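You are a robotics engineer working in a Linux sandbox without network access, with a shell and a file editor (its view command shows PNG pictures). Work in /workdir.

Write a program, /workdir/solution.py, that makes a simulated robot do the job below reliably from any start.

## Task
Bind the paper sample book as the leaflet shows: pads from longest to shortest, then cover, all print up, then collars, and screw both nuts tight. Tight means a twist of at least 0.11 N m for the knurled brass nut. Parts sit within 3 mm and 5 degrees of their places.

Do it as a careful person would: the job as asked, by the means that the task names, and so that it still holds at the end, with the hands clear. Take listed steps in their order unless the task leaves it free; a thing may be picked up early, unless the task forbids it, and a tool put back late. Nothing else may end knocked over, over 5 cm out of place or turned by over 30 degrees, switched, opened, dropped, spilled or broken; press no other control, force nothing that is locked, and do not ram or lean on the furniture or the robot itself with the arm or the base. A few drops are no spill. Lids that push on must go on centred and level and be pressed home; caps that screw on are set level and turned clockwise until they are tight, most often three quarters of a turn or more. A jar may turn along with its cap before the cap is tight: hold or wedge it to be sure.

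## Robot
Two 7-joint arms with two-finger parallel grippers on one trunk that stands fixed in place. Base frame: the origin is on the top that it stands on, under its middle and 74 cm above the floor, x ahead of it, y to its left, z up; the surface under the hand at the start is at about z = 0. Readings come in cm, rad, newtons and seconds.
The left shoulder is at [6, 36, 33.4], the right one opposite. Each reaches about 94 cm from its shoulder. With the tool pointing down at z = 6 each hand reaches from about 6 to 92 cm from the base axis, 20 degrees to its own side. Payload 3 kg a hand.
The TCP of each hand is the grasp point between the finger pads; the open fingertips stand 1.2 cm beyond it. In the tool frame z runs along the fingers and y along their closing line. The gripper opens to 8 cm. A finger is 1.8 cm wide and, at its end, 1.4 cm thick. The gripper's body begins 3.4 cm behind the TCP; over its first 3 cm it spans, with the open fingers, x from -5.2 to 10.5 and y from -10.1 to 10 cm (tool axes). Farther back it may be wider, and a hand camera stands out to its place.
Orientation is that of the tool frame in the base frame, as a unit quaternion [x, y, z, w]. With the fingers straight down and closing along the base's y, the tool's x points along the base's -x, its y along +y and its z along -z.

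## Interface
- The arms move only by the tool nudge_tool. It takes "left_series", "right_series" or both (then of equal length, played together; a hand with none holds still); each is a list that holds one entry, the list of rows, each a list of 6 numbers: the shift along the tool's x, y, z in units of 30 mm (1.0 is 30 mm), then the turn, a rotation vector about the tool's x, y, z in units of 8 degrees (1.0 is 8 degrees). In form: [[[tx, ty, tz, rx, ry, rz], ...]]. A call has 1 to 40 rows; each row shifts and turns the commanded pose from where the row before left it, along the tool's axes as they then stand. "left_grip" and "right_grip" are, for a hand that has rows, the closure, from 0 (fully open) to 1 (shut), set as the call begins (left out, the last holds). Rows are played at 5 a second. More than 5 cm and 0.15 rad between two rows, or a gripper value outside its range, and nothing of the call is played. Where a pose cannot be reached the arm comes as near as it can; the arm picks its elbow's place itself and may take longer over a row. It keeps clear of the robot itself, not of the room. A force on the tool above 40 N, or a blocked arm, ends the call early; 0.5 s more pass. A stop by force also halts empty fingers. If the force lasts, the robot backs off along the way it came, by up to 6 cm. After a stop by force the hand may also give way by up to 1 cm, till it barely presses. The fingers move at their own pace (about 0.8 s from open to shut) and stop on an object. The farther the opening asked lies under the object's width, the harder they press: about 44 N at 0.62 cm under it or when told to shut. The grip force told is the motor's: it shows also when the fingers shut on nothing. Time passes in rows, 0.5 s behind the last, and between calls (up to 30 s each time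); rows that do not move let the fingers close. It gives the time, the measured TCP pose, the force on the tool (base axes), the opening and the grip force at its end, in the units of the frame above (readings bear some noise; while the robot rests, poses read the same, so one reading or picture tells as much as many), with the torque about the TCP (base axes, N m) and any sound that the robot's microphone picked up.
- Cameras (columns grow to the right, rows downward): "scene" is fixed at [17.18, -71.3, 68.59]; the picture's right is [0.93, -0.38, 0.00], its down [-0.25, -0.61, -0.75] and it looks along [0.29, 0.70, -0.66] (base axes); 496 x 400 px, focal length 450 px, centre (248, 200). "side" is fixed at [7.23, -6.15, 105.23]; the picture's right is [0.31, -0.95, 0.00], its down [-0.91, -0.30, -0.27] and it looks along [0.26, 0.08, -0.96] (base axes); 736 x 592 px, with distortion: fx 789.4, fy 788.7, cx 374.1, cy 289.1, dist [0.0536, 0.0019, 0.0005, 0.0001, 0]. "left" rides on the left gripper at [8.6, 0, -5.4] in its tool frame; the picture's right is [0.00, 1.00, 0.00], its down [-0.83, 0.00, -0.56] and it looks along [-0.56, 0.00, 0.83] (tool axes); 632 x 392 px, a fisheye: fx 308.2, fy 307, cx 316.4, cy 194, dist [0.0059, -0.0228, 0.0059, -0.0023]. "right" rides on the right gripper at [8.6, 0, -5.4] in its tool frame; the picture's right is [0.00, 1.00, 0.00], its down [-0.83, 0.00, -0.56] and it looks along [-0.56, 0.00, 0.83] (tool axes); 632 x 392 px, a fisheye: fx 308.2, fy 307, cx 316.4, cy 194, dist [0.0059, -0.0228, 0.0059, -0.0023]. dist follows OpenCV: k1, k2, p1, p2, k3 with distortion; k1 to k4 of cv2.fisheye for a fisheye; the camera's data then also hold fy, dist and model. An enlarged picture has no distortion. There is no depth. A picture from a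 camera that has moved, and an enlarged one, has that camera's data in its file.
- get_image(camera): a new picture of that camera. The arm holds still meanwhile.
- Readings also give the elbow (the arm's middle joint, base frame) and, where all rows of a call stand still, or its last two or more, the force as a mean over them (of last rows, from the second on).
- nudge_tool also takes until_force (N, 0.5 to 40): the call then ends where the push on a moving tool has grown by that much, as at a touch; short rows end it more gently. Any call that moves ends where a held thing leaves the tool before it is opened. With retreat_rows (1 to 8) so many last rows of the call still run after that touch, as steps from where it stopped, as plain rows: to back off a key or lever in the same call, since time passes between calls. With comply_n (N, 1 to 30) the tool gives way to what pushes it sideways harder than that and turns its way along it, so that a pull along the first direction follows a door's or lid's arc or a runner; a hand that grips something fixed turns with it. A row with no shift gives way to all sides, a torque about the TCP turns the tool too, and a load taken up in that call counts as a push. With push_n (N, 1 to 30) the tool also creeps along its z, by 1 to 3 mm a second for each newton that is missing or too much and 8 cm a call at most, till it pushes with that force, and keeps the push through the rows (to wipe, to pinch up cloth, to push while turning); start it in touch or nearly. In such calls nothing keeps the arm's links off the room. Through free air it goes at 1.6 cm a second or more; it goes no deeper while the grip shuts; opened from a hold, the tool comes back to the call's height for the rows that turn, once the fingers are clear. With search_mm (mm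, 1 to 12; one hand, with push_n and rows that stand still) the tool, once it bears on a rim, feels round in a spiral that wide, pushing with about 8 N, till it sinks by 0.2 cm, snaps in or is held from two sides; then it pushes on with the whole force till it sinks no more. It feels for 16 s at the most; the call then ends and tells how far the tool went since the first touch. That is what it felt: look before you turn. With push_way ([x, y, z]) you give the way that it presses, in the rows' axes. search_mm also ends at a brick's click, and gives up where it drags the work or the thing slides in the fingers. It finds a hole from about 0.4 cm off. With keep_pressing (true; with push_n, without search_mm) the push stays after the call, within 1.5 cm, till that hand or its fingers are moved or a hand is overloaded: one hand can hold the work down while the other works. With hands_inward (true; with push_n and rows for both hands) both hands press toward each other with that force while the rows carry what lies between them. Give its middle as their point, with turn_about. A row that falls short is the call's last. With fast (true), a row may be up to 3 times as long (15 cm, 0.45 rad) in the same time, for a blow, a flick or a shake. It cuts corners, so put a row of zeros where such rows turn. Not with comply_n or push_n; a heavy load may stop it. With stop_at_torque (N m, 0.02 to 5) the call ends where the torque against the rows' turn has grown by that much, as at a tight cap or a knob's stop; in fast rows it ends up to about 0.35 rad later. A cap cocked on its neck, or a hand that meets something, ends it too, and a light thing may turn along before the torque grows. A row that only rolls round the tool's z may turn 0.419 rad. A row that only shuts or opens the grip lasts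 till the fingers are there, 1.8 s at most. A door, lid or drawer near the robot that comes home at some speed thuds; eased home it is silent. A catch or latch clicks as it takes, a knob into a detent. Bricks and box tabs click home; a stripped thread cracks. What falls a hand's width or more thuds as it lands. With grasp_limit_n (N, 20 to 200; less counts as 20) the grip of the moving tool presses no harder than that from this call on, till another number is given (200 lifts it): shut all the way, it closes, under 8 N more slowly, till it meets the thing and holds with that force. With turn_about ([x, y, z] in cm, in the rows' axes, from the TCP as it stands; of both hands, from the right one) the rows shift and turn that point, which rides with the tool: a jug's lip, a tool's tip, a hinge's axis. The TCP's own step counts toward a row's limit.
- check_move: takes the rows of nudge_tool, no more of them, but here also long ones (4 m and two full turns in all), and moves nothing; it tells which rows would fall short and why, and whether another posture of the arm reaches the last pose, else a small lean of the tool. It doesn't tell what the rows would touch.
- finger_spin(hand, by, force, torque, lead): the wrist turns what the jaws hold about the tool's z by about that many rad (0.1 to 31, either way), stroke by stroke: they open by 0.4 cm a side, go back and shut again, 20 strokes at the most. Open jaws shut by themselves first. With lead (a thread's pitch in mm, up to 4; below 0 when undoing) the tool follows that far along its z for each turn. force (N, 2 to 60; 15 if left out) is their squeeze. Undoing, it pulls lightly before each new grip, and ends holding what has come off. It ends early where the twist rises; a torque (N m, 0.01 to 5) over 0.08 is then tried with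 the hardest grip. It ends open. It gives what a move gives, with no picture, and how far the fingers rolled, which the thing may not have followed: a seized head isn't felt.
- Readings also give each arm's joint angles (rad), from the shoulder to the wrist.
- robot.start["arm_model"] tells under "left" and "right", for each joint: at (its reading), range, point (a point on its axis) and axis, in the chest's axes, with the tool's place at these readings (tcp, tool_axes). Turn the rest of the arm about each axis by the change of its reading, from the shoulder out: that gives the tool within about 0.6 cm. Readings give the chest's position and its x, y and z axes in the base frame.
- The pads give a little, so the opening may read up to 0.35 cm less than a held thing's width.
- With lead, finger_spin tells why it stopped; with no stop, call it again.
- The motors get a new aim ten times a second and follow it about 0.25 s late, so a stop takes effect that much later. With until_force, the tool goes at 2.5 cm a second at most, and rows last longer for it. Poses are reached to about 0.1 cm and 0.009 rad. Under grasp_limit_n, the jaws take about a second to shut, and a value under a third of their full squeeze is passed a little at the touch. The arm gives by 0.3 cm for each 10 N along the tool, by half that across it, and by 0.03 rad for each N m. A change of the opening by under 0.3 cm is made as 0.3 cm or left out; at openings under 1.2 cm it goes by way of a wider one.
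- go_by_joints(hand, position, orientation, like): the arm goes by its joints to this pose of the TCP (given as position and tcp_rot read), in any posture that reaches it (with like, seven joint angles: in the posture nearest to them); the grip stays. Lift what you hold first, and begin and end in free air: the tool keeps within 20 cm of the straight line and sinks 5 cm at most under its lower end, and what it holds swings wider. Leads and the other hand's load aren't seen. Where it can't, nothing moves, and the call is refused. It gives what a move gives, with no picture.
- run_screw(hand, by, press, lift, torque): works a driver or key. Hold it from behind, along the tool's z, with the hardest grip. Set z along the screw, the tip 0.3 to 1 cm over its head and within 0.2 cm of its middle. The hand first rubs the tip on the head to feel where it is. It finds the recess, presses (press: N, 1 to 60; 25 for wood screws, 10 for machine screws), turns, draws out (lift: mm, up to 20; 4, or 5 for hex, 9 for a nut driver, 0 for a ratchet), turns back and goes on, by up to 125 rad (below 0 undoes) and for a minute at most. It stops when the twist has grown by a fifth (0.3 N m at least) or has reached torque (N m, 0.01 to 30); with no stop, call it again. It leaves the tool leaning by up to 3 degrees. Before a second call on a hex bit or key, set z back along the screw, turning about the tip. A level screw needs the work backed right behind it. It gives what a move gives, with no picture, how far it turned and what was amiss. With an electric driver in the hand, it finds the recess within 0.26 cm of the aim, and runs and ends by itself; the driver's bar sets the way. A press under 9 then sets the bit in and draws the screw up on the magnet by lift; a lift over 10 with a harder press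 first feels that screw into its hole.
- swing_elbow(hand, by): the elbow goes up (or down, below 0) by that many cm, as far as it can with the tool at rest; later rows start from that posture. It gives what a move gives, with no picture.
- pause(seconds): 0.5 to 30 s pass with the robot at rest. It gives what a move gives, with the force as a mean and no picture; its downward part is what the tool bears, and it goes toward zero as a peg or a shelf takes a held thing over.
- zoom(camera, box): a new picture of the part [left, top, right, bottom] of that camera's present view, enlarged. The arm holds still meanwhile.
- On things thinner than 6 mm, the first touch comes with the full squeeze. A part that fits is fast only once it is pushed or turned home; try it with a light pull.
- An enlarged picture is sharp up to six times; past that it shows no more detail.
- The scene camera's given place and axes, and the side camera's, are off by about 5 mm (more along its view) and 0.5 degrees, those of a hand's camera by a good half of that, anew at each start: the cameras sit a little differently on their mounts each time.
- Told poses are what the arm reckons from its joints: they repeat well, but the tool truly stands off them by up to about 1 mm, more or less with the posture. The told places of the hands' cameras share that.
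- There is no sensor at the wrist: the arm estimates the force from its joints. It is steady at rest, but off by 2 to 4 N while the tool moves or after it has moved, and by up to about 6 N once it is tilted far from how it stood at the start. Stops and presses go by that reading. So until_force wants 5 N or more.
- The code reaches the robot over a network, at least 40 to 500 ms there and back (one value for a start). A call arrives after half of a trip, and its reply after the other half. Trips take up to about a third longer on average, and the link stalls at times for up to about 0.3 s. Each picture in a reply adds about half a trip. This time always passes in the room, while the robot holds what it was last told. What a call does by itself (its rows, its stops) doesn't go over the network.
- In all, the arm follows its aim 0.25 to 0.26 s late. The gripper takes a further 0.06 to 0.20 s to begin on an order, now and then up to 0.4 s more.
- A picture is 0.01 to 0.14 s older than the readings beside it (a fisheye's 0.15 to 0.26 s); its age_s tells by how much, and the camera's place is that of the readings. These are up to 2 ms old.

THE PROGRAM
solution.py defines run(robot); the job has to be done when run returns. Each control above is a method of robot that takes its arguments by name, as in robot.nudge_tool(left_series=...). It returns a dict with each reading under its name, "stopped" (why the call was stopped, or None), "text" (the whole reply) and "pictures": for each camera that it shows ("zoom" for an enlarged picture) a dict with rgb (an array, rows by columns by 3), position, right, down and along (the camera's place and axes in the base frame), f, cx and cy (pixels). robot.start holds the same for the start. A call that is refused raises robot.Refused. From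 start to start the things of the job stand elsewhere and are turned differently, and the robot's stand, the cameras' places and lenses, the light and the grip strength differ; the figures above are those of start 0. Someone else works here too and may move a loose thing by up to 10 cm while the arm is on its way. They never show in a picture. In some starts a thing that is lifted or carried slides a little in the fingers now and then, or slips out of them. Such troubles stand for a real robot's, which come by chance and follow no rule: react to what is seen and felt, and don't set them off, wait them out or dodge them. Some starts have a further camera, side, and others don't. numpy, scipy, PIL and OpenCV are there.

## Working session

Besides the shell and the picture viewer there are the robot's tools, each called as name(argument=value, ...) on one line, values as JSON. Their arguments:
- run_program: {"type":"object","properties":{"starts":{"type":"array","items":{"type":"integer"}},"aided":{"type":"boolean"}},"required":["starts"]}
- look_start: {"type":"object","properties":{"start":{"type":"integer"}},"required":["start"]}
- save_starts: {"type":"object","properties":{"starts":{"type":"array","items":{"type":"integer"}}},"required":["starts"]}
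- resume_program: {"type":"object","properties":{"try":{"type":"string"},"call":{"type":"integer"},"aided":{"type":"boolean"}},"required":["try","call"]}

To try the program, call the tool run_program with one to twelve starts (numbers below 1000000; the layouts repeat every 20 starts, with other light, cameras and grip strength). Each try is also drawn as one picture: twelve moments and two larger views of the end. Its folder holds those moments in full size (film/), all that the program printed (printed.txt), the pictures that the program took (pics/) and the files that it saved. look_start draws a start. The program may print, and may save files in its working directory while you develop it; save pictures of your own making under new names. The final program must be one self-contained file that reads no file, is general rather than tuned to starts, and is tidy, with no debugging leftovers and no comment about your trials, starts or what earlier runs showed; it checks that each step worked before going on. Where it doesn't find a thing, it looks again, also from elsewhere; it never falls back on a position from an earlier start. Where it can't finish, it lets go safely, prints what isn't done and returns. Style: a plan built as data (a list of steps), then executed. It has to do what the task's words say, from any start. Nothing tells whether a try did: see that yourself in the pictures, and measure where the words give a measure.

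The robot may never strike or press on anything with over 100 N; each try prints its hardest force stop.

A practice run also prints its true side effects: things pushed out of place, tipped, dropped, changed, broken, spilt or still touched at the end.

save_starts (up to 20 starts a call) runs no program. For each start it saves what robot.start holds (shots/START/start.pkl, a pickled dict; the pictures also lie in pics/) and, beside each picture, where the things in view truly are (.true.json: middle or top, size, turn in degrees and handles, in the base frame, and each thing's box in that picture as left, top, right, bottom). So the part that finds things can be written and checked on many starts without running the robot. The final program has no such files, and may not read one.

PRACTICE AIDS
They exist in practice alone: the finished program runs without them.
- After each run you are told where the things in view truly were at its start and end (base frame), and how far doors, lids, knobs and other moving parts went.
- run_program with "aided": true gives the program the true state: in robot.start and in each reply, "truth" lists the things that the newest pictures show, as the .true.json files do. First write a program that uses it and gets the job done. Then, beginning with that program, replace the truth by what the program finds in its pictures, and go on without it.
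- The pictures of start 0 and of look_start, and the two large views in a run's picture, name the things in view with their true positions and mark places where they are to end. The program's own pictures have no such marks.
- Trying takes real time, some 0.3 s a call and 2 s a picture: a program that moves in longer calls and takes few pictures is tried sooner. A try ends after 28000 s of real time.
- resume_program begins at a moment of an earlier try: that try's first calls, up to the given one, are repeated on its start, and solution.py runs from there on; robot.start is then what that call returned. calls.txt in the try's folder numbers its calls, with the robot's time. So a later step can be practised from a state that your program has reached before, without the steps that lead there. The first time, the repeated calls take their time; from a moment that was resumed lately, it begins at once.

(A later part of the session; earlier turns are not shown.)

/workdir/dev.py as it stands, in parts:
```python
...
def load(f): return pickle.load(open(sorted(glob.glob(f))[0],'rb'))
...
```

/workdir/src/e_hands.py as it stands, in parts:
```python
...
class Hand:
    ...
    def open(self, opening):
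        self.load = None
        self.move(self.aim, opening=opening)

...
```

```bash
cd /workdir && cat head1.py && cat solution.py | tail -80 && ls runs shots && cat lg.py pk.py mont.py
```

```text
import numpy as np, time, pickle
from scipy.spatial.transform import Rotation as Rot
LOG=open('log.txt','w')
def log(*a): print(*a,file=LOG,flush=True)

def down(yaw, pitch=0.0, roll=0.0):
    return (Rot.from_euler('z', yaw, degrees=True) * Rot.from_matrix(np.diag([-1., 1, -1])) * Rot.from_euler('y', pitch, degrees=True)* Rot.from_euler('x', roll, degrees=True)).as_matrix()

def proj(cam, P):
    d = np.array(P, float) - cam['position']
    x, y, z = d @ cam['right'], d @ cam['down'], d @ cam['along']
    if cam.get('model') == 'fisheye':
        r = np.hypot(x, y); th = np.arctan2(r, z); k = cam['dist']
        td = th*(1+k[0]*th**2+k[1]*th**4+k[2]*th**6+k[3]*th**8)
        return cam['cx']+cam['f']*td*x/r, cam['cy']+cam['fy']*td*y/r
    return cam['cx']+cam['f']*x/z, cam['cy']+cam['f']*y/z

class B:
    def __init__(s, robot):
        s.r = robot; s.last = robot.start
        s.cmd = {h: s.pose(h) for h in ('left','right')}
        s.n=0
    def pose(s, h):
        return np.array(s.last[h+'_position']), Rot.from_quat(s.last[h+'_tcp_rot']).as_matrix()
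    def rows(s, start, p, R, step=3.0):
        p0, R0 = start
        rv = Rot.from_matrix(R0.T @ R).as_rotvec()
        n = int(max(1, np.ceil(np.linalg.norm(p-p0)/step), np.ceil(np.linalg.norm(rv)/0.13)))
        rows = []
        Rk = R0; pk=np.array(p0,float)
        for k in range(1,n+1):
            t=np.round(Rk.T@(p0+(p-p0)*k/n-pk),2); r=np.round(Rot.from_matrix(Rk.T@R0@Rot.from_rotvec(rv*k/n).as_matrix()).as_rotvec(),3)
            rows.append(list(t/3) + list(np.degrees(r)/8))
            pk=pk+Rk@t; Rk = Rk @ Rot.from_rotvec(r).as_matrix()
        s.end=(pk,Rk)
        return [[float(x) for x in r] for r in rows]
    def move(s, h, p, R, step=3.0, grip=None, **kw):
        p = np.array(p, float)
        if grip is not None: kw[h+'_grip']=grip
        s.last = s.r.nudge_tool(**{h+'_series': [s.rows(s.cmd[h], p, R, step)]}, **kw)
        p1, R1 = s.pose(h)
        s.cmd[h]=s.end if np.linalg.norm(p1-p)<0.4 and not s.last['stopped'] else (p1,R1)
        log('move', h, p.round(2), 'err', (p1-p).round(3), Rot.from_matrix(R.T @ R1).as_rotvec().round(4), s.last['stopped'], 't', s.last['clock'], s.last[h+'_joint angles'], s.last[h+'_force'], s.last[h+'_moment'], s.last[h+'_opening'], s.last[h+'_gripper_force'], s.last.get('sound',''))
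    def grip(s,h,g,**kw):
        s.move(h,*s.cmd[h],grip=g,**kw)
    def check(s,h,pts):
        rows=[]; a=s.cmd[h]
        for p,R in pts:
            p=np.array(p,float); rows+=s.rows(a,p,R,4.9); a=(p,R)
        return s.r.check_move(**{h+'_series': [rows]})['text']
    def keep(s,pic,tag):
        s.n+=1
        d={k:v for k,v in pic.items()}; d['truth0']=s.r.start.get('truth'); d['state']={k:v for k,v in s.last.items() if k not in('pictures','text')}
        pickle.dump(d,open(f'p{s.n:03d}_{tag}.pkl','wb'))
        return pic
    def img(s,c,tag=''):
        return s.keep(s.r.get_image(camera=c)['pictures'][c],c+tag)
    def zoom(s,c,cam,P,w=106,h=None,tag=''):
        u,v=proj(cam,P); h=h or w; H,W=cam['rgb'].shape[:2]
        u=np.clip(u,w/2,W-w/2); v=np.clip(v,h/2,H-h/2)
        r=s.r.zoom(camera=c, box=[int(u-w/2), int(v-h/2), int(u+w/2), int(v+h/2)])
        return s.keep(r['pictures']['zoom'],'zoom'+c+tag)
    def path(s,h,pts,R,**kw):
        rows=[]; a=s.cmd[h]
        for p in pts:
            rows+=s.rows(a,np.array(p,float),R); a=s.end
        s.last=s.r.nudge_tool(**{h+'_series':[rows]},**kw); s.cmd[h]=a
def settle(b,h,p,R,off=(0,0,0),tol=0.04):
    for i in range(6):
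        pp,RR=b.pose(h); e=np.array(p)-(pp+RR@np.array(off,float))
        if np.hypot(*e[:2])<tol: break
        b.move(h,b.cmd[h][0]+e*[0.7,0.7,0.5],R)
    log('settled',i,e.round(3))
        for k in range(1,n+1):
            t=np.round(Rk.T@(p0+(p-p0)*k/n-pk),2); r=np.round(Rot.from_matrix(Rk.T@R0@Rot.from_rotvec(rv*k/n).as_matrix()).as_rotvec(),3)
            rows.append(list(t/3) + list(np.degrees(r)/8))
            pk=pk+Rk@t; Rk = Rk @ Rot.from_rotvec(r).as_matrix()
        s.end=(pk,Rk)
        return [[float(x) for x in r] for r in rows]
    def move(s, h, p, R, step=3.0, grip=None, **kw):
        p = np.array(p, float)
        if grip is not None: kw[h+'_grip']=grip
        s.last = s.r.nudge_tool(**{h+'_series': [s.rows(s.cmd[h], p, R, step)]}, **kw)
        p1, R1 = s.pose(h)
        s.cmd[h]=s.end if np.linalg.norm(p1-p)<0.4 and not s.last['stopped'] else (p1,R1)
        log('move', h, p.round(2), 'err', (p1-p).round(3), Rot.from_matrix(R.T @ R1).as_rotvec().round(4), s.last['stopped'], 't', s.last['clock'], s.last[h+'_joint angles'], s.last[h+'_force'], s.last[h+'_moment'], s.last[h+'_opening'], s.last[h+'_gripper_force'], s.last.get('sound',''))
    def grip(s,h,g,**kw):
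        s.move(h,*s.cmd[h],grip=g,**kw)
    def check(s,h,pts):
        rows=[]; a=s.cmd[h]
        for p,R in pts:
            p=np.array(p,float); rows+=s.rows(a,p,R,4.9); a=(p,R)
        return s.r.check_move(**{h+'_series': [rows]})['text']
    def keep(s,pic,tag):
        s.n+=1
        d={k:v for k,v in pic.items()}; d['truth0']=s.r.start.get('truth'); d['state']={k:v for k,v in s.last.items() if k not in('pictures','text')}
        pickle.dump(d,open(f'p{s.n:03d}_{tag}.pkl','wb'))
        return pic
    def img(s,c,tag=''):
        return s.keep(s.r.get_image(camera=c)['pictures'][c],c+tag)
    def zoom(s,c,cam,P,w=106,h=None,tag=''):
        u,v=proj(cam,P); h=h or w; H,W=cam['rgb'].shape[:2]
        u=np.clip(u,w/2,W-w/2); v=np.clip(v,h/2,H-h/2)
        r=s.r.zoom(camera=c, box=[int(u-w/2), int(v-h/2), int(u+w/2), int(v+h/2)])
        return s.keep(r['pictures']['zoom'],'zoom'+c+tag)
    def path(s,h,pts,R,**kw):
        rows=[]; a=s.cmd[h]
        for p in pts:
            rows+=s.rows(a,np.array(p,float),R); a=s.end
        s.last=s.r.nudge_tool(**{h+'_series':[rows]},**kw); s.cmd[h]=a
def settle(b,h,p,R,off=(0,0,0),tol=0.04):
    for i in range(6):
        pp,RR=b.pose(h); e=np.array(p)-(pp+RR@np.array(off,float))
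        if np.hypot(*e[:2])<tol: break
        b.move(h,b.cmd[h][0]+e*[0.7,0.7,0.5],R)
    log('settled',i,e.round(3))
def chk(b,h,pts):
    rows=[]; a=b.cmd[h]
    for p,R in pts:
        p=np.array(p,float); n=len(rows)
        rv=Rot.from_matrix(a[1].T@R).as_rotvec()
        rows.append([float(x) for x in list(a[1].T@(p-a[0])/3)+list(np.degrees(rv)/8)]); a=(p,R)
    t=b.r.check_move(**{h+'_series':[rows]})['text']
    return t
def run(robot):
    b=B(robot)
    b.move('right',[45,-48,45],down(0))
    b.last=robot.go_by_joints(hand='left',position=[38,5,22],orientation=[0,1,0,0],like=[0.45,-0.2,0.35,2.6,0.1,0.7,0.8]); b.cmd['left']=b.pose('left')
    b.move('left',[36,5,16],down(-90,10))
    seen=set()
    def row(h,name,x,y,yaw,pits,gate):
        s=''
        for pt in pits:
            R=down(yaw,pt)
            t=chk(b,h,[(gate,R),([x,y,6],R),([x,y,2.5],R)])
            ok='every row is in reach' in t
            s+=' %d:%s'%(pt,'Y' if ok else ('a' if 'another posture' in t and 'no other' not in t else '-'))
            if not ok and len(seen)<4: seen.add(t); log(t[-500:])
        log(h,name,x,round(y,1),s)
    for yl in (23.7,29,35.5):
        for g in (1.4,-1.4): row('left','purple',32.2,yl+g,-90,(0,10,20,30,40),[34,12,9])
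        for g in (1.4,-1.4,-5.2): row('left','red',23.6,yl+g,-90,(0,20,30,40,50),[30,10,9])
    for yr in (-22.5,-28,-33.3):
        for nm,x in (('green',23.6),('white',32.2),('blue',40.8),('orange',49.4)):
            row('left',nm,x,yr+1.4,-90,(20,10,0,-10,-20),[34,-10,9])
    b.move('left',[45,48,45],down(0))
    b.move('right',[36,-8,18],down(45)); b.move('right',[36,-5,16],down(90))
    for yl in (23.7,29,35.5):
        for g in (0,-5.2): row('right','red',23.6,yl+g,90,(0,-10,-20,-25),[30,10,9])
        for g in (0,-5.2): row('right','purple',32.2,yl+g,90,(0,-10,-20),[30,10,9])
    for yr in (-22.5,-28,-33.3):
        for g in (1.4,5.2,7.2): row('right','green',23.6,yr+g,90,(0,20,30,40,50),[30,-10,9])
        row('right','orange',49.4,yr,90,(0,20),[34,-10,9])
runs:
002_start0
003_start19
003_start6
004_start0
005_start22
005_start23
005_start30
005_start32
005_start34
005_start37
005_start38
005_start39
006_start0
007_start0
008_start0
009_start0
010_start0
011_start0
012_start0
013_start0
014_start0
015_start0
016_start0
017_start0
018_start0
019_start0
020_start0
021_start0
022_start0

shots:
0
1
10
11
12
13
14
15
16
17
18
19
2
3
4
5
6
7
8
9
import re,sys
for l in open(sys.argv[1]):
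    if l.startswith('move'):
        m=re.match(r'move (\w+) (\[.*?\]) err (\[.*?\]) (\[.*?\]) (.*) t ([\d.]+) (\[.*?\]) (\[.*?\]) (\[.*?\]) (.*)',l)
        g=m.groups()
        z=float(g[1][1:-1].split()[2])
        if g[4]!='None' or z<float(sys.argv[2]): print(g[0][0],' '.join(g[1].split()),' '.join(g[2].split()),g[4][:110] if g[4]!='None' else '',g[5],g[7],g[9])
    else: print(l.strip()[:int(sys.argv[3]) if len(sys.argv)>3 else 140])
import sys,pickle,cv2,os
from mont import mont
out,cols,w=sys.argv[1],int(sys.argv[2]),int(sys.argv[3])
ims=[]
for f in sys.argv[4:]:
    im=pickle.load(open(f,'rb'))['rgb'][...,::-1].copy()
    cv2.putText(im,os.path.basename(f)[:-4],(4,16),0,0.55,(0,255,255),1); ims.append(im)
mont(ims,out,cols,w)
import sys,cv2,numpy as np,os
def mont(files,out,cols=3,w=632,label=True):
    ims=[]
    for f in files:
        im=cv2.imread(f) if isinstance(f,str) else f
        im=cv2.resize(im,(w,int(round(im.shape[0]*w/im.shape[1]))),interpolation=cv2.INTER_AREA if im.shape[1]>w else cv2.INTER_CUBIC)
        if label and isinstance(f,str): cv2.putText(im,os.path.basename(f)[:-4],(4,16),0,0.5,(0,255,255),1)
        ims.append(im)
    rows=[]
    for i in range(0,len(ims),cols):
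        r=ims[i:i+cols]; h=max(x.shape[0] for x in r)
        r=[np.pad(x,((0,h-x.shape[0]),(0,0),(0,0))) for x in r]
        r=np.hstack(r); rows.append(np.pad(r,((0,0),(0,w*cols-r.shape[1]),(0,0))))
    cv2.imwrite(out,np.vstack(rows))
if __name__=='__main__':
    out,cols,w=sys.argv[1],int(sys.argv[2]),int(sys.argv[3])
    mont(sys.argv[4:],out,cols,w)
```

View /workdir/start0/pics/000_side.png

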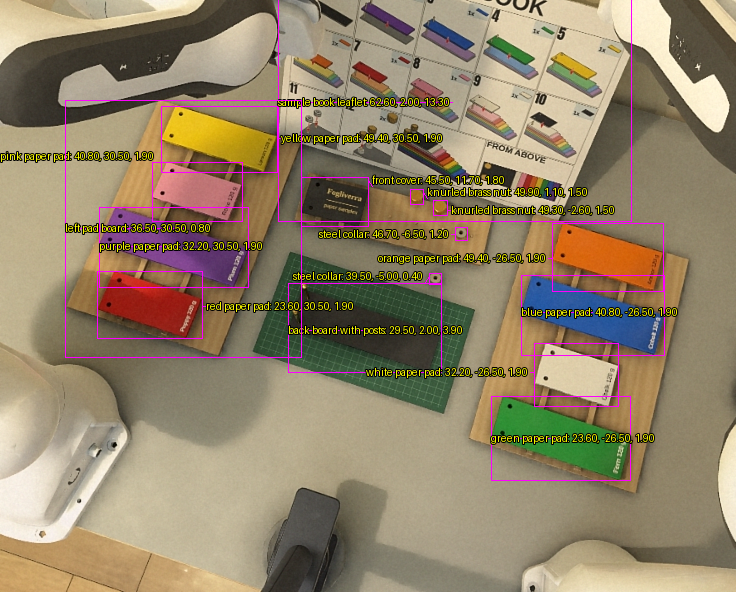

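View /workdir/start0/pics/000_scene.png

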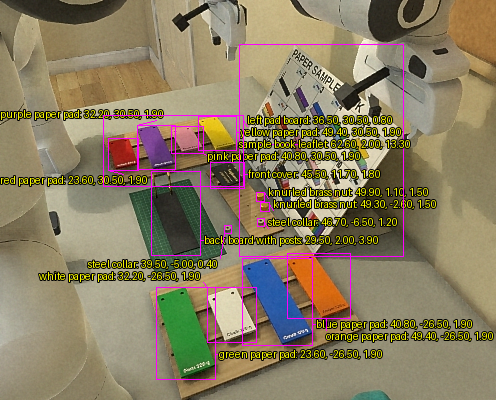

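```bash
cd /workdir && for f in t3.py t4.py t5.py t6.py t7.py; do echo "#### $f"; cat $f; done; cat start0/pics/000_side.true.json 2>/dev/null | head -50; ls shots/0 shots/0/pics
```

```text
#### t3.py
from dev import *
mounts=pickle.load(open('mounts.pkl','rb'))
def plate(L,t): return Slab(L,5.6,t,[(L/2-1.2,1.8),(L/2-1.2,-1.8)])
K={'purple':(plate(19.6,.6),(121,64,134),1.9),'blue':(plate(18.2,.6),(32,70,132),1.9),'green paper':(plate(16.8,.6),(43,129,48),1.9),'yellow':(plate(15.4,.6),(202,161,17),1.9),
'orange':(plate(14,.6),(197,96,14),1.9),'red':(plate(12.6,.6),(155,29,18),1.9),'pink':(plate(11.2,.6),(215,131,130),1.9),'white':(plate(9.8,.6),(177,164,135),1.9),'front cover':(plate(8.4,.3),(49,45,35),1.75),
'back':(Slab(20,5.6,.4),(44,42,35),.5),'cover board':(Slab(27,7.5,.8),(160,128,83),.4),'pad board':(Slab(33,22,.8),(160,128,83),.4),'mat':(Slab(27,15,.3),(42,67,45),.15)}
def tint(rgb):
    L=np.log(np.asarray(rgb,np.float32)+20)
    return L@np.array([[1,-1,0],[.58,.58,-1.15],[.1,.1,.1]],np.float32).T*0.707
def likeness(rgb,c): return np.exp(-0.5*((tint(rgb)-tint(c))**2).sum(-1)/0.15**2)
ims=[]
for s in (22,23,30,32,34,37,38,39):
    c=load(f'runs/005_start{s}/p001*'); v=mkview(c,Pose(mounts[s]))
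    top=v.from_above(np.array([35,0,1.5]),(50,100),5); items=[]; out=''
    t0=time.time()
    for n,(sh,col,z) in K.items():
        ms=search(top,sh,[level([*v.camera.p[:2],z],a) for a in range(0,180,3)],count=2,apart=8,slack=1.3,bonus=0.4*likeness(top.rgb,col))
        fr=[1,1,.1,.2,.2,4]
        fs=[fit([v],sh,Pose(ms[0].pose.p,ms[0].pose.R@turn(Z,a)),fr,0.6) for a in (0,180)]
        fs.sort(key=lambda m:-m.score); f=fs[0]; items.append((sh,f.pose))
        t=tr(c,n)
        e=(f.pose.p-t[0]['centre'])[:2].round(2) if t else f.pose.p[:2].round(1)
        out+='%s %.2f/%.2f %.2f/%.2f %s %.0f| '%(n[:6],ms[0].score,ms[1].score,f.score,fs[1].score,e,wrap(f.pose.yaw-(t[0]['yaw']+180 if t else 0)))
    if s in (22,23,34): print(s,round(time.time()-t0,1),out.replace('| ','\n   '))
    ims.append(draw(top,items).transpose(1,0,2)[::-1].copy() if 0 else cv2.rotate(draw(top,items),cv2.ROTATE_90_COUNTERCLOCKWISE))
mont(ims,'v/m.png',2,800)
#### t4.py
from dev import *
mounts=pickle.load(open('mounts.pkl','rb'))
def axes(shape,sym):
    out=[np.eye(3)]
    for tilt in (25,45,65,90):
        for h in range(0,180 if sym and tilt==90 else 360,20): out.append(turn(Z,h)@turn(Y,tilt))
    if not sym: out.append(turn(Y,180))
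    return out
ims=[]
for s in (22,30,32,34,37,39):
    for k in range(17,32,4):
        cs=[load(f'runs/005_start{s}/p{j:03d}*') for j in (k,k+2)]; vs=[mkview(c,Pose(mounts[s])) for c in cs]
        T=[t for t in cs[0]['truth0'] if 'collar' in t['name'] or 'nut' in t['name']]
        t=min(T,key=lambda t:np.linalg.norm(vs[0].project(t['centre'])-316)); sh=COLLAR if 'collar' in t['name'] else NUT
        p=np.array(t['centre']); t0=time.time()
        top=vs[0].from_above(p,(4,4),25)
        fs=[]
        c1=[search(top,sh,[Pose(p,R)],slack=1.5)[0] for R in axes(sh,sh is COLLAR)]
        c1.sort(key=lambda m:-m.score)
        for m in c1[:4]: fs.append(fit(vs,sh,m.pose,[.3,.3,.3,15,15,15],0.25))
        f=max(fs,key=lambda m:m.score)
        print(s,t['name'][-6:],t['tilt'],[round(m.score,2) for m in c1[:4]],[(round(m.score,2),round(m.pose.tilt)) for m in fs],(f.pose.p-p).round(2),round(time.time()-t0,1))
        ims+= [label(draw(v,[(sh,f.pose)],1.3,230),f'{s} {f.score:.2f}') for v in vs]
mont(ims,'v/m.png',8,230)
#### t5.py
from dev import *
mounts=pickle.load(open('mounts.pkl','rb'))
def nut(x):
    rb,zb,zl,rk,zt,rt,z0,z1,bore=x
    return Turned([(z0,rb),(zb,rb),(zl,rk),(zt,rk),(z1,rt)],bore,0.3)
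x=np.array([0.62,-0.43,-0.38,0.89,0.58,0.78,-0.72,0.73,0.26])
data=[]
for s in (22,30,32,37,39):
    for k in (25,29):
        cs=[load(f'runs/005_start{s}/p{j:03d}*') for j in (k,k+2)]; vs=[mkview(c,Pose(mounts[s])) for c in cs]
        T=[t for t in cs[0]['truth0'] if 'nut' in t['name']]
        t=min(T,key=lambda t:np.linalg.norm(vs[0].project(t['centre'])-316)); p=np.array(t['centre'])+[0,.12,0]
        Rs=[np.eye(3)] if t['tilt']==0 else [turn(Z,h)@turn(Y,90) for h in range(0,360,15)]
        if t['tilt']==0: p[2]=t['foot_top_z'][0]+0.72
        f=max((fit(vs,nut(x),Pose(p,R),[.3,.3,.1,1,1,15],0.2) for R in Rs),key=lambda m:m.score)
        data.append([vs,f.pose,p]); print(s,t['tilt'],t['size'],t['foot_top_z'],round(f.score,2),f.pose.p-p,f.pose.R[:,2])
def resid(x):
    sh=nut(x); tot=[]
    for vs,pose,p in data:
        for v in vs:
            pts,px,n=v.drawn(sh,pose); sc=v.scale_at(pose.p); o,c=v.nearest_edges(px,n,0.07*sc); tot.append(np.mean(c*np.exp(-.5*(o/sc/0.02)**2))*(1 if pose.tilt<30 else 2))
    return np.mean(tot)
for it in range(5):
    for i in range(len(x)):
        c=[x+d*np.eye(len(x))[i] for d in (-.03,-.015,0,.015,.03)]; c=[a for a in c if a[2]>a[1]]
        x=max(c,key=resid)
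    for d in data: d[1]=fit(d[0],nut(x),d[1],[.3,.3,.3,1,1,15],0.08).pose
    print(x,resid(x),np.mean([d[1].p-d[2] for d in data if d[1].tilt<30],0))
ims=[draw(v,[(nut(x),d[1])],1.2,300) for d in data if d[1].tilt>30 for v in d[0]]+[draw(v,[(nut(x),d[1])],1.2,300) for d in data[:3] for v in d[0]]
mont(ims,'v/m.png',6,300)
#### t6.py
from dev import *
mounts=pickle.load(open('mounts.pkl','rb'))
def tint(rgb):
    L=np.log(np.asarray(rgb,np.float32)+20)
    return L@np.array([[1,-1,0],[.58,.58,-1.15],[.1,.1,.1]],np.float32).T*0.707
def likeness(rgb,c): return np.exp(-0.5*((tint(rgb)-tint(c))**2).sum(-1)/0.15**2)
def axes(sh):
    out=[np.eye(3)]
    if sh is COLLAR: out+=[turn(Z,h)@turn(Y,90) for h in range(0,180,20)]+[turn(Z,h)@turn(Y,47) for h in range(0,360,30)]
    else: out+=[turn(Z,h)@turn(Y,90) for h in range(0,360,20)]
    return out
def without_lines(view,length):
    F=view.edge_field; N=F/(np.linalg.norm(F,axis=2,keepdims=True)+view.faint**2); keep=np.ones(F.shape[:2],np.float32)
    for a in range(0,180,6):
        k=np.zeros((length|1,)*2,np.float32); c=length//2; d=np.array([np.cos(np.radians(a)),np.sin(np.radians(a))])
        cv2.line(k,tuple(np.round(c-c*d).astype(int).tolist()),tuple(np.round(c+c*d).astype(int).tolist()),1); k/=k.sum()
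        al=N@doubled(d[None,::-1]*[1,-1])[0].astype(np.float32)
        run=cv2.filter2D(al,-1,k)
        keep=np.minimum(keep,np.where(al>0.7*np.linalg.norm(N,axis=2),np.clip((0.8-cv2.dilate(run,(k>0).astype(np.uint8)))/0.25,0,1),1))
    return keep
use=int(sys.argv[1]); sc=float(sys.argv[2]); ims=[]
for s in (22,23,30,32,34,37,38,39):
    t0=time.time(); res={'collar':[]}
    for k in (12,14):
        c=load(f'runs/005_start{s}/p{k+use:03d}*'); v=mkview(c,Pose(mounts[s]))
        for x in (40,47.5):
            for y in v.camera.p[1]+np.array([-4.5,4.5]):
                top=v.from_above(np.array([x,y,1.]),(10.5,12),sc)
                if len(sys.argv)>3:
                    keep=without_lines(top,int(3*sc)); top.faint; top.edge_field=top.edge_field*(keep**4)[...,None]
                for n,sh,col in (('collar',COLLAR,(140,125,97)),):
                    for m in search(top,sh,[Pose([x,y,.7],R) for R in axes(sh)],count=4,apart=1.2,slack=1.0,bonus=0.25*likeness(top.rgb,col)):
                        f=fit([v],sh,m.pose,[.3,.3,.4,10,10,10],0.15); res[n].append((m,f,v))
    for n in res:
        ms=[]
        for m in sorted(res[n],key=lambda m:-m[1].score-m[0].score):
            if all(np.linalg.norm(m[0].pose.p-o[0].pose.p)>1.2 for o in ms) and m[0].pose.p[0]<52: ms.append(m)
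        T=np.array([t['centre'] for t in tr(c,n)])
        print(s,n,' '.join('%s%.2f/%.2f(%d)'%('*' if np.linalg.norm((T-m.pose.p)[:,:2],axis=1).min()<.9 else '',m.score,f.score,f.pose.tilt) for m,f,_ in ms[:6]),round(time.time()-t0,1))
#### t7.py
from dev import *
def lofted(a,b,spacing):
    """points on the box-like solid between two (z, x0,x1,y0,y1) sections"""
    pts=[]
    for t in np.linspace(0,1,int(abs(b[0]-a[0])/spacing)+2):
        z,x0,x1,y0,y1=np.array(a)*(1-t)+np.array(b)*t
        pts+=[(x,y,z) for x in (x0,x1) for y in (y0,y1)]
    return np.array(pts)
def parts(o):
    y=o/2; P=[lofted((1.25,-.9,.9,y,y+1.4),(-0.75,-.9,.9,y,y+1.4),.5),lofted((-0.75,-.9,.9,y+.3,y+1.5),(-3.4,-1,1,y+1.5,y+4),.5)]
    return P+[p*[1,-1,1] for p in P]+[np.array([(x,y,-3.4) for x in (-2,2) for y in np.linspace(-10,10,21)])]
ims=[]
for f,mo in (('runs/021_start0/p007*',None),('runs/020_start0/p009*',None),('runs/005_start30/p010*',30),('runs/017_start0/p004*',None)):
    c=load(f); v=mkview(c,Pose(pickle.load(open('mounts.pkl','rb'))[mo]) if mo else None); st=c['state']; T=Pose(st['left_position'],Rotation.from_quat(st['left_tcp_rot']).as_matrix())
    im=cv2.resize(c['rgb'][...,::-1],None,fx=1.5,fy=1.5)
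    for p in parts(st['left_opening']): cv2.polylines(im,[cv2.convexHull((v.project(T@p)*1.5).astype(np.int32))],True,(255,0,255),1)
    ims.append(im)
mont(ims,'v/m.png',2,948)
shots/0:
pics
start.pkl

shots/0/pics:
000_left.json
000_left.png
000_left.true.json
000_right.json
000_right.png
000_right.true.json
000_scene.json
000_scene.png
000_scene.true.json
000_side.json
000_side.png
000_side.true.json
```

```bash
cd /workdir && ls runs/017_start0 | head -20; ls runs/021_start0 | head -30; python3 -c "
import json
for t in json.load(open('shots/0/pics/000_side.true.json')): print(t) 
" | cut -c1-330; cat runs/021_start0/log.txt | tail -30 | cut -c1-420
```

```text
calls.txt
film
film.png
log.txt
p001_leftpurplein.pkl
p002_leftpurpleseam.pkl
p003_purpledone.pkl
p004_leftbluein.pkl
p005_leftblueseam.pkl
p006_bluedone.pkl
p007_leftgreenin.pkl
p008_leftgreenseam.pkl
p009_greendone.pkl
p010_leftyellowin.pkl
p011_leftyellowseam.pkl
p012_yellowdone.pkl
p013_leftorangein.pkl
p014_leftorangeseam.pkl
p015_orangedone.pkl
p016_leftredin.pkl
calls.txt
film
film.png
log.txt
p001_leftnut.pkl
p002_zoomleftnut.pkl
p003_leftnover.pkl
p004_zoomleftnover.pkl
p005_leftnon.pkl
p006_zoomleftnon.pkl
p007_leftspin0.pkl
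p008_zoomleftspin0.pkl
p009_leftspin1.pkl
p010_zoomleftspin1.pkl
p011_leftspin2.pkl
p012_zoomleftspin2.pkl
p013_leftspin3.pkl
p014_zoomleftspin3.pkl
pics
printed.txt
solution.py
time_s
things
move left [49.3 -2.7 11. ] err [-0.03  0.   -0.03] [ 0.    -0.002  0.002] None t 7.0 [0.429, 0.452, 0.297, 2.103, -0.225, 0.616, 0.881] [-0.7, 1.1, -1.5] [-0.19, 0.01, -0.07] 2.42 0.0 
move left [49.3 -2.7  4.5] err [-0.08 -0.01  0.04] [0.    0.    0.002] None t 8.1 [0.471, 0.593, 0.243, 2.077, -0.283, 0.501, 0.922] [-0.2, 1.4, -0.5] [-0.1, -0.06, 0.03] 2.42 0.1 
move left [49.36 -2.69  4.48] err [-0.04  -0.042  0.043] [0.    0.    0.002] None t 8.9 [0.471, 0.595, 0.243, 2.073, -0.281, 0.503, 0.92] [-1.0, 2.4, -2.5] [-0.21, -0.16, 0.07] 2.42 0.0 
settled 1 [-0.02  0.03 -0.02]
move left [49.36 -2.69  2.5 ] err [-0.054 -0.085  0.07 ] [0.    0.    0.002] None t 10.5 [0.485, 0.642, 0.223, 2.058, -0.295, 0.471, 0.93] [0.6, 1.7, -1.1] [-0.11, 0.12, -0.04] 2.42 0.1 
move left [49.36 -2.69  2.5 ] err [-0.004 -0.025  0.063] [ 0.002 -0.     0.002] None t 11.7 [0.485, 0.642, 0.223, 2.059, -0.295, 0.469, 0.929] [-0.5, 1.3, -1.1] [0.0, -0.05, -0.07] 1.72 30.4 
move left [49.3 -2.7  4.3] err [-0.07 -0.01  0.  ] [0.    0.    0.002] None t 12.7 [0.476, 0.6, 0.237, 2.075, -0.281, 0.497, 0.922] [-1.0, 2.3, -3.0] [-0.2, -0.12, -0.02] 1.72 30.1 
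move left [49.3 -2.7 11. ] err [-0.04 -0.02 -0.01] [0.    0.    0.002] None t 14.0 [0.438, 0.45, 0.29, 2.105, -0.216, 0.616, 0.876] [0.0, 0.8, -1.9] [-0.1, -0.04, -0.01] 1.72 30.3 
move left [27.7  10.8  11.26] err [-0.03 -0.02  0.02] [-0.002 -0.002  0.002] None t 16.8 [0.48, -0.129, 0.428, 2.936, 0.161, 0.326, 0.75] [0.3, 0.3, -0.4] [-0.05, -0.02, -0.03] 1.72 29.8 
move left [27.7  10.8   9.66] err [-0.07 -0.01  0.04] [-0.002  0.     0.002] None t 17.6 [0.449, -0.058, 0.44, 2.934, 0.091, 0.262, 0.798] [0.6, 1.1, -0.9] [-0.09, 0.01, 0.06] 1.72 29.9 
move left [27.75 10.81  9.64] err [ 0.007 -0.002  0.053] [-0.002  0.     0.002] None t 18.4 [0.447, -0.056, 0.438, 2.932, 0.087, 0.262, 0.798] [0.7, 0.9, -2.3] [-0.21, -0.04, 0.1] 1.72 29.8 
move left [27.71 10.81  9.62] err [ 0.008 -0.088  0.068] [-0.002  0.     0.002] None t 19.1 [0.447, -0.054, 0.44, 2.93, 0.086, 0.262, 0.801] [0.9, 2.5, -2.0] [-0.25, -0.03, -0.04] 1.72 29.8 
move left [27.7  10.86  9.6 ] err [-0.07  -0.001  0.058] [-0.002  0.     0.002] None t 19.9 [0.449, -0.058, 0.438, 2.934, 0.089, 0.26, 0.798] [-0.7, 1.8, -0.6] [-0.12, -0.17, 0.07] 1.72 29.8 
move left [27.75 10.82  9.6 ] err [-0.023 -0.003  0.073] [-0.002  0.     0.002] None t 20.7 [0.445, -0.054, 0.438, 2.932, 0.086, 0.26, 0.799] [-0.8, 1.2, -0.7] [-0.16, -0.21, 0.0] 1.72 29.2 
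settled 4 [-0.03 -0.02 -0.01]
move left [27.75 10.82  8.6 ] err [ 0.026 -0.015  0.113] [0.    0.    0.002] stopped in row 20 (left hand): the force on the tool changed by as much as was asked; the commanded pose now lies on the row's line, as far along as the tool got t 25.7 [0.428, -0.009, 0.435, 2.927, 0.012, 0.222, 0.848] [-0.6, 0.5, -0.9] [0.02, -0.12, -0.01] 1.72 30.3 
truth [([27.7, 10.9, 7.8], -127.0, 0, [7.0, 8.5]), ([49.9, 1.1, 1.5], 22.0, 0, [0.8, 2.3])]
clock: 45.0 | left_position: [27.72, 10.78, 8.63] | left_tcp_rot: [1.0, -0.01, -0.001, 0.0] | left_force: [-0.3, 0.6, -1.7] | left_mean force: [-0.27, 0.53, -1.6] | left_moment: [-0.13, 0.07, 0.04] | left_opening: 2.85 | left_gripper_force: 0.0 | left_joint angles: [0.449, -0.005, 0.414, 2.927, 0.012, 0.22, -2.309] | fingers rolled: 6.301 | strokes: 3
truth [([27.7, 10.9, 7.7], -127.0, 0, [7.0, 8.4]), ([49.9, 1.1, 1.5], 22.0, 0, [0.8, 2.3])]
truth [([28.6, 1.9, 3.9], -96.0, 0, [0.3, 7.5])]
clock: 72.7 | left_position: [27.76, 10.78, 8.58] | left_tcp_rot: [1.0, -0.018, -0.002, 0.002] | left_force: [0.2, -0.5, -0.1] | left_mean force: [0.16, -0.49, -0.02] | left_moment: [0.05, 0.0, 0.1] | left_opening: 2.85 | left_gripper_force: 0.0 | left_joint angles: [0.44, -0.002, 0.422, 2.927, 0.024, 0.216, -2.34] | fingers rolled: 6.301 | strokes: 3
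truth [([27.8, 10.9, 7.6], -128.0, 0, [6.9, 8.3]), ([49.9, 1.1, 1.5], 22.0, 0, [0.8, 2.3])]
truth [([26.6, 1.9, 3.9], -109.0, 0, [0.3, 7.5])]
clock: 100.6 | left_position: [27.78, 10.73, 8.52] | left_tcp_rot: [1.0, -0.029, -0.003, 0.0] | left_force: [-0.7, 2.3, -1.6] | left_mean force: [-0.62, 2.32, -1.58] | left_moment: [-0.26, -0.08, -0.05] | left_opening: 2.85 | left_gripper_force: 0.2 | left_joint angles: [0.424, 0.003, 0.435, 2.922, 0.017, 0.222, -2.358] | fingers rolled: 6.301 | strokes: 3
truth [([27.7, 10.8, 7.5], -128.0, 0, [6.8, 8.3]), ([49.9, 1.1, 1.5], 22.0, 0, [0.8, 2.3])]
truth [([23.6, 2.8, 3.9], -129.0, 0, [0.3, 7.5])]
clock: 128.8 | left_position: [27.72, 10.78, 8.42] | left_tcp_rot: [0.999, -0.037, -0.003, -0.001] | left_force: [0.4, 0.8, -0.3] | left_mean force: [0.38, 0.77, -0.19] | left_moment: [-0.1, 0.0, 0.03] | left_opening: 2.85 | left_gripper_force: 0.0 | left_joint angles: [0.407, 0.005, 0.452, 2.923, 0.005, 0.22, -2.36] | fingers rolled: 6.301 | strokes: 3
truth [([27.8, 10.8, 7.5], -128.0, 0, [6.7, 8.2]), ([49.9, 1.1, 1.5], 22.0, 0, [0.8, 2.3])]
truth [([18.8, 10.8, 3.9], 169.0, 0, [0.3, 7.5])]
move left [27.72 10.78 13.42] err [-0.03 -0.03 -0.01] [ 0.0001  0.002  -0.    ] None t 130.3 [0.478, -0.222, 0.445, 2.929, 0.236, 0.428, -2.515] [-0.2, 0.7, -1.5] [-0.06, -0.08, -0.15] 2.85 0.1 
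```

```bash
cd /workdir && cat t2.py | head -60; python3 -c "
from dev import *
s=pickle.load(open('shots/0/start.pkl','rb')); print(s.keys()); print({k:(v if k!='rgb' else v.shape) for k,v in s['pictures']['left'].items()})
"; ls runs/005_start22/*.pkl
```

```text
from dev import *
import json,collections
D=collections.defaultdict(list)
def add(v,T):
    for t in T:
        n=t['name']
        if 'leaflet' in n: continue
        P=level(t['centre'],t['yaw']); top=t['foot_top_z'][1]; sz=np.array(t['size'])
        if 'back' in n: top=0.7
        g=np.array([[a,b,0] for a in np.linspace(-.35,.35,9) for b in np.linspace(-.35,.35,5)])*sz
        if 'board' in n and 'back' not in n or 'mat' in n:
            g=np.array([[a,b,0] for a in (-.47,.47) for b in np.linspace(-.4,.4,15)])*sz; top=0.8 if 'board' in n else .3
        pts=P@g; pts[:,2]=top
        uv=v.project(pts)
        if (uv<0).any() or (uv[:,0]>630).any() or (uv[:,1]>265).any(): continue
        D[n].append(np.median(v.sample(v.rgb,uv),axis=0))
for s in (22,23,30,32,34,37,38,39):
    c=load(f'runs/005_start{s}/p001*'); add(mkview(c),c['truth0'])
    v=mkview(c); D['table'].append(np.median(v.sample(v.rgb,v.project([[16,y,0] for y in range(-15,15)])),axis=0))
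    bk=tr(c,'back')[0]['centre']
    D['mat'].append(np.median(v.sample(v.rgb,v.project([[bk[0]+a,bk[1]+y,0.3] for y in range(-10,8) for a in(-5,5)])),axis=0))
for s in range(20):
    S=pickle.load(open(f'shots/{s}/start.pkl','rb'))
    for h in ('left','right'):
        add(mkview(S['pictures'][h]),json.load(open(f'shots/{s}/pics/000_{h}.true.json'))['things'])
for n,a in D.items():
    a=np.array(a,float); L=np.log(a+20); ch=np.column_stack([(L[:,0]-L[:,1])/2**.5,(L[:,0]+L[:,1]-2*L[:,2])/6**.5]); 
    print('%-22s'%n,len(a),np.median(a,0).astype(int),'chroma',np.median(ch,0).round(2),'lo',np.percentile(ch,5,0).round(2),'hi',np.percentile(ch,95,0).round(2),'L',np.percentile(L.mean(1),[5,50,95]).round(2))
dict_keys(['stopped', 'text', 'clock', 'left_position', 'left_tcp_rot', 'left_force', 'left_moment', 'left_opening', 'left_gripper_force', 'left_joint angles', 'left_elbow', 'right_position', 'right_tcp_rot', 'right_force', 'right_moment', 'right_opening', 'right_gripper_force', 'right_joint angles', 'right_elbow', 'chest position', 'chest axes', 'pictures', 'arm_model'])
{'position': array([41.2 , 23.4 , 34.18]), 'right': array([0.006, 1.   , 0.001]), 'down': array([ 0.824, -0.005,  0.566]), 'along': array([ 0.566, -0.002, -0.824]), 'f': 308.2, 'cx': 316.4, 'cy': 194.0, 'fy': 307.0, 'dist': array([ 0.006, -0.023,  0.006, -0.002]), 'model': 'fisheye', 'age_s': 0.219, 'rgb': (392, 632, 3)}
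runs/005_start22/p001_leftsurvey.pkl
runs/005_start22/p002_leftcal.pkl
runs/005_start22/p003_zoomleftcal.pkl
runs/005_start22/p004_leftcal.pkl
runs/005_start22/p005_zoomleftcal.pkl
runs/005_start22/p006_leftcal.pkl
runs/005_start22/p007_zoomleftcal.pkl
runs/005_start22/p008_leftcal.pkl
runs/005_start22/p009_zoomleftcal.pkl
runs/005_start22/p010_leftcal.pkl
runs/005_start22/p011_zoomleftcal.pkl
runs/005_start22/p012_leftwide.pkl
runs/005_start22/p013_zoomleftwide.pkl
runs/005_start22/p014_leftwide.pkl
runs/005_start22/p015_zoomleftwide.pkl
runs/005_start22/p016_leftpart.pkl
runs/005_start22/p017_zoomleftpart.pkl
runs/005_start22/p018_leftpart.pkl
runs/005_start22/p019_zoomleftpart.pkl
runs/005_start22/p020_leftpart.pkl
runs/005_start22/p021_zoomleftpart.pkl
runs/005_start22/p022_leftpart.pkl
runs/005_start22/p023_zoomleftpart.pkl
runs/005_start22/p024_leftpart.pkl
runs/005_start22/p025_zoomleftpart.pkl
runs/005_start22/p026_leftpart.pkl
runs/005_start22/p027_zoomleftpart.pkl
runs/005_start22/p028_leftpart.pkl
runs/005_start22/p029_zoomleftpart.pkl
runs/005_start22/p030_leftpart.pkl
runs/005_start22/p031_zoomleftpart.pkl
```

```bash
cd /workdir && sed -n '/^def run/,$p' runs/018_start0/solution.py; sed -n '/^def run/,$p' runs/005_start22/solution.py; python3 -c "
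import json
d=json.load(open('shots/0/pics/000_side.true.json'))
for t in d['things']: print({k:v for k,v in t.items() if k!='box'}) 
print(d.keys())
" | cut -c1-260; cat t1.py | head -40
```

```text
def run(robot):
    b=B(robot); L=down(-90); b.cmd['left']=(b.cmd['left'][0],L)
    thread(b,L,4.3,'pink'); zs=4.9
    for name,P,ln,th,yaw in [('white',[32.2,-26.5,1.9],9.8,.6,-90),('cover',[45.5,11.7,1.8],8.4,.3,-86)]:
        bk=truth(b,'back')[0]; P=np.array(P); Rg=down(yaw)
        G=pick(b,'left',P,2.5,Rg)
        a=np.radians(yaw+180)
        H=P+(ln/2-1.2)*np.array([np.cos(a),np.sin(a),0]); H[2]=1.6
        off=G[1].T@(H-G[0]); off[1]=0
        c=np.array(bk['centre']); a=np.radians(bk['yaw']+180); tip=c+8.8*np.array([np.cos(a),np.sin(a),0]); tip[2]=7.9
        b.move('left',tip-L@off+[0,0,2.5],L)
        b.move('left',tip-L@off,L)
        settle(b,'left',tip,L,off=off)
        thread(b,L,zs,name); zs+=th
    truth(b,'back')
    b.move('left',[35,5,14],down(0))
    truth(b,'back')
def run(robot):
    b = B(robot)
    T = robot.start['truth']
    bk=[t for t in T if t['name'].startswith('back')][0]
    a=np.radians(bk['yaw']+180); c0=np.array(bk['centre']); tip=c0+8.8*np.array([np.cos(a),np.sin(a),0]); tip[2]=7.5
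    b.move('right', [45, -48, 45], down(0))
    b.move('left', [40, 15, 33], down(0))
    b.move('left', [24, 0, 30], down(0))
    b.img('left','survey')
    def view(P,yaw,pitch,rel,w,tag):
        R=down(yaw,pitch); b.move('left',np.array(P)-R@np.array(rel,float),R)
        c=b.img('left',tag); b.zoom('left',c,P,w,tag=tag)
    view(tip,-90,0,[5,0,8],160,'cal')
    view(tip,-90,0,[5,0,3],220,'cal')
    view(tip,-90,0,[5,6,3],220,'cal')
    view(tip,-30,0,[0,0,3],220,'cal')
    view(tip,-90,25,[0,0,4],220,'cal')
    b.move('left', [32, tip[1]-8, 18], down(-45))
    for dy in (-9,9):
        view([44,c0[1]+dy,0],0,0,[1,0,16],300,'wide')
    for t in T:
        if t['name'].endswith(('nut','collar')):
            P=np.array(t['centre'])
            view(P,0,0,[-2,0,7],90,'part')
            view(P,0,0,[1,4,6],100,'part')
{'name': 'back board with posts', 'centre': [29.5, 2.0, 3.9], 'size': [20.0, 5.6, 7.2], 'yaw': -90.0, 'tilt': 0, 'foot_top_z': [0.3, 7.5]}
{'name': 'purple paper pad', 'centre': [32.2, 30.5, 1.9], 'size': [19.6, 5.6, 0.6], 'yaw': -90.0, 'tilt': 0, 'foot_top_z': [1.6, 2.2]}
{'name': 'blue paper pad', 'centre': [40.8, -26.5, 1.9], 'size': [18.2, 5.6, 0.6], 'yaw': -90.0, 'tilt': 0, 'foot_top_z': [1.6, 2.2]}
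{'name': 'green paper pad', 'centre': [23.6, -26.5, 1.9], 'size': [16.8, 5.6, 0.6], 'yaw': -90.0, 'tilt': 0, 'foot_top_z': [1.6, 2.2]}
{'name': 'yellow paper pad', 'centre': [49.4, 30.5, 1.9], 'size': [15.4, 5.6, 0.6], 'yaw': -90.0, 'tilt': 0, 'foot_top_z': [1.6, 2.2]}
{'name': 'orange paper pad', 'centre': [49.4, -26.5, 1.9], 'size': [14.0, 5.6, 0.6], 'yaw': -90.0, 'tilt': 0, 'foot_top_z': [1.6, 2.2]}
{'name': 'red paper pad', 'centre': [23.6, 30.5, 1.9], 'size': [12.6, 5.6, 0.6], 'yaw': -90.0, 'tilt': 0, 'foot_top_z': [1.6, 2.2]}
{'name': 'pink paper pad', 'centre': [40.8, 30.5, 1.9], 'size': [11.2, 5.6, 0.6], 'yaw': -90.0, 'tilt': 0, 'foot_top_z': [1.6, 2.2]}
{'name': 'white paper pad', 'centre': [32.2, -26.5, 1.9], 'size': [9.8, 5.6, 0.6], 'yaw': -90.0, 'tilt': 0, 'foot_top_z': [1.6, 2.2]}
{'name': 'front cover', 'centre': [45.5, 11.7, 1.8], 'size': [8.4, 5.6, 0.3], 'yaw': -86.0, 'tilt': 0, 'foot_top_z': [1.6, 1.9]}
{'name': 'steel collar', 'centre': [46.7, -6.5, 1.2], 'size': [1.5, 1.5, 0.8], 'yaw': -113.0, 'tilt': 0, 'foot_top_z': [0.8, 1.6]}
{'name': 'steel collar', 'centre': [39.5, -5.0, 0.4], 'size': [1.5, 1.5, 0.8], 'yaw': 124.0, 'tilt': 0, 'foot_top_z': [0.0, 0.8]}
{'name': 'knurled brass nut', 'centre': [49.3, -2.6, 1.5], 'size': [1.8, 1.7, 1.4], 'yaw': -127.0, 'tilt': 0, 'foot_top_z': [0.8, 2.3]}
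{'name': 'knurled brass nut', 'centre': [49.9, 1.1, 1.5], 'size': [1.8, 1.7, 1.4], 'yaw': 22.0, 'tilt': 0, 'foot_top_z': [0.8, 2.3]}
{'name': 'sample book leaflet', 'centre': [62.6, 2.0, 13.3], 'size': [42.0, 19.3, 26.5], 'yaw': -90.0, 'tilt': 0, 'foot_top_z': [0.0, 26.5]}
{'name': 'left pad board', 'centre': [36.5, 30.5, 0.8], 'size': [22.0, 33.0, 1.6], 'yaw': -90.0, 'tilt': 0, 'foot_top_z': [0.0, 1.6]}
dict_keys(['time_s', 'things'])
from dev import *
ims=[]; mounts={}
for s in (22,23,30,32,34,37,38,39):
    A=[];y=[]
    for k in (3,5,7,9,11):
        c=load(f'runs/005_start{s}/p{k:03d}*'); v=mkview(c)
        b=tr(c,'back')[0]; B=level(b['centre'],b['yaw']+180); tip=Pose(B@[8.8,0,0],B.R).at_height(7.5)
        top=v.from_above(tip.p,(8,8),25)
        ray=unit(tip.p-v.camera.p)
        ms=search(top,POSTS,[level(tip.p+d*ray,tip.yaw+a) for a in (-3,0,3) for d in np.arange(-1,1.1,.25)],slack=1.2,count=1)
        f=max((fit([v],POSTS,m.pose,[.5,.5,.5,.2,.2,3],0.15) for m in ms),key=lambda m:m.score)
        A.append(np.hstack([v.camera.R,-np.eye(3)[:,:2]])); y.append(tip.p-f.pose.p); print(round(f.score,2),round(f.pose.yaw-tip.yaw,2),end=' | ')
    A=np.vstack(A); y=np.concatenate(y); x=np.linalg.lstsq(A,y,rcond=None)[0]
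    print('\n',s,x,(A@x-y).reshape(-1,3).round(2).tolist()); mounts[s]=x[:3]
pickle.dump(mounts,open('mounts.pkl','wb'))
```

```bash
cd /workdir && python3 pk.py v/m.png 3 600 runs/005_start30/p001* runs/005_start30/p002* runs/005_start30/p003* runs/017_start0/p004* runs/021_start0/p003* runs/021_start0/p004*
```

```text
(no output)
```

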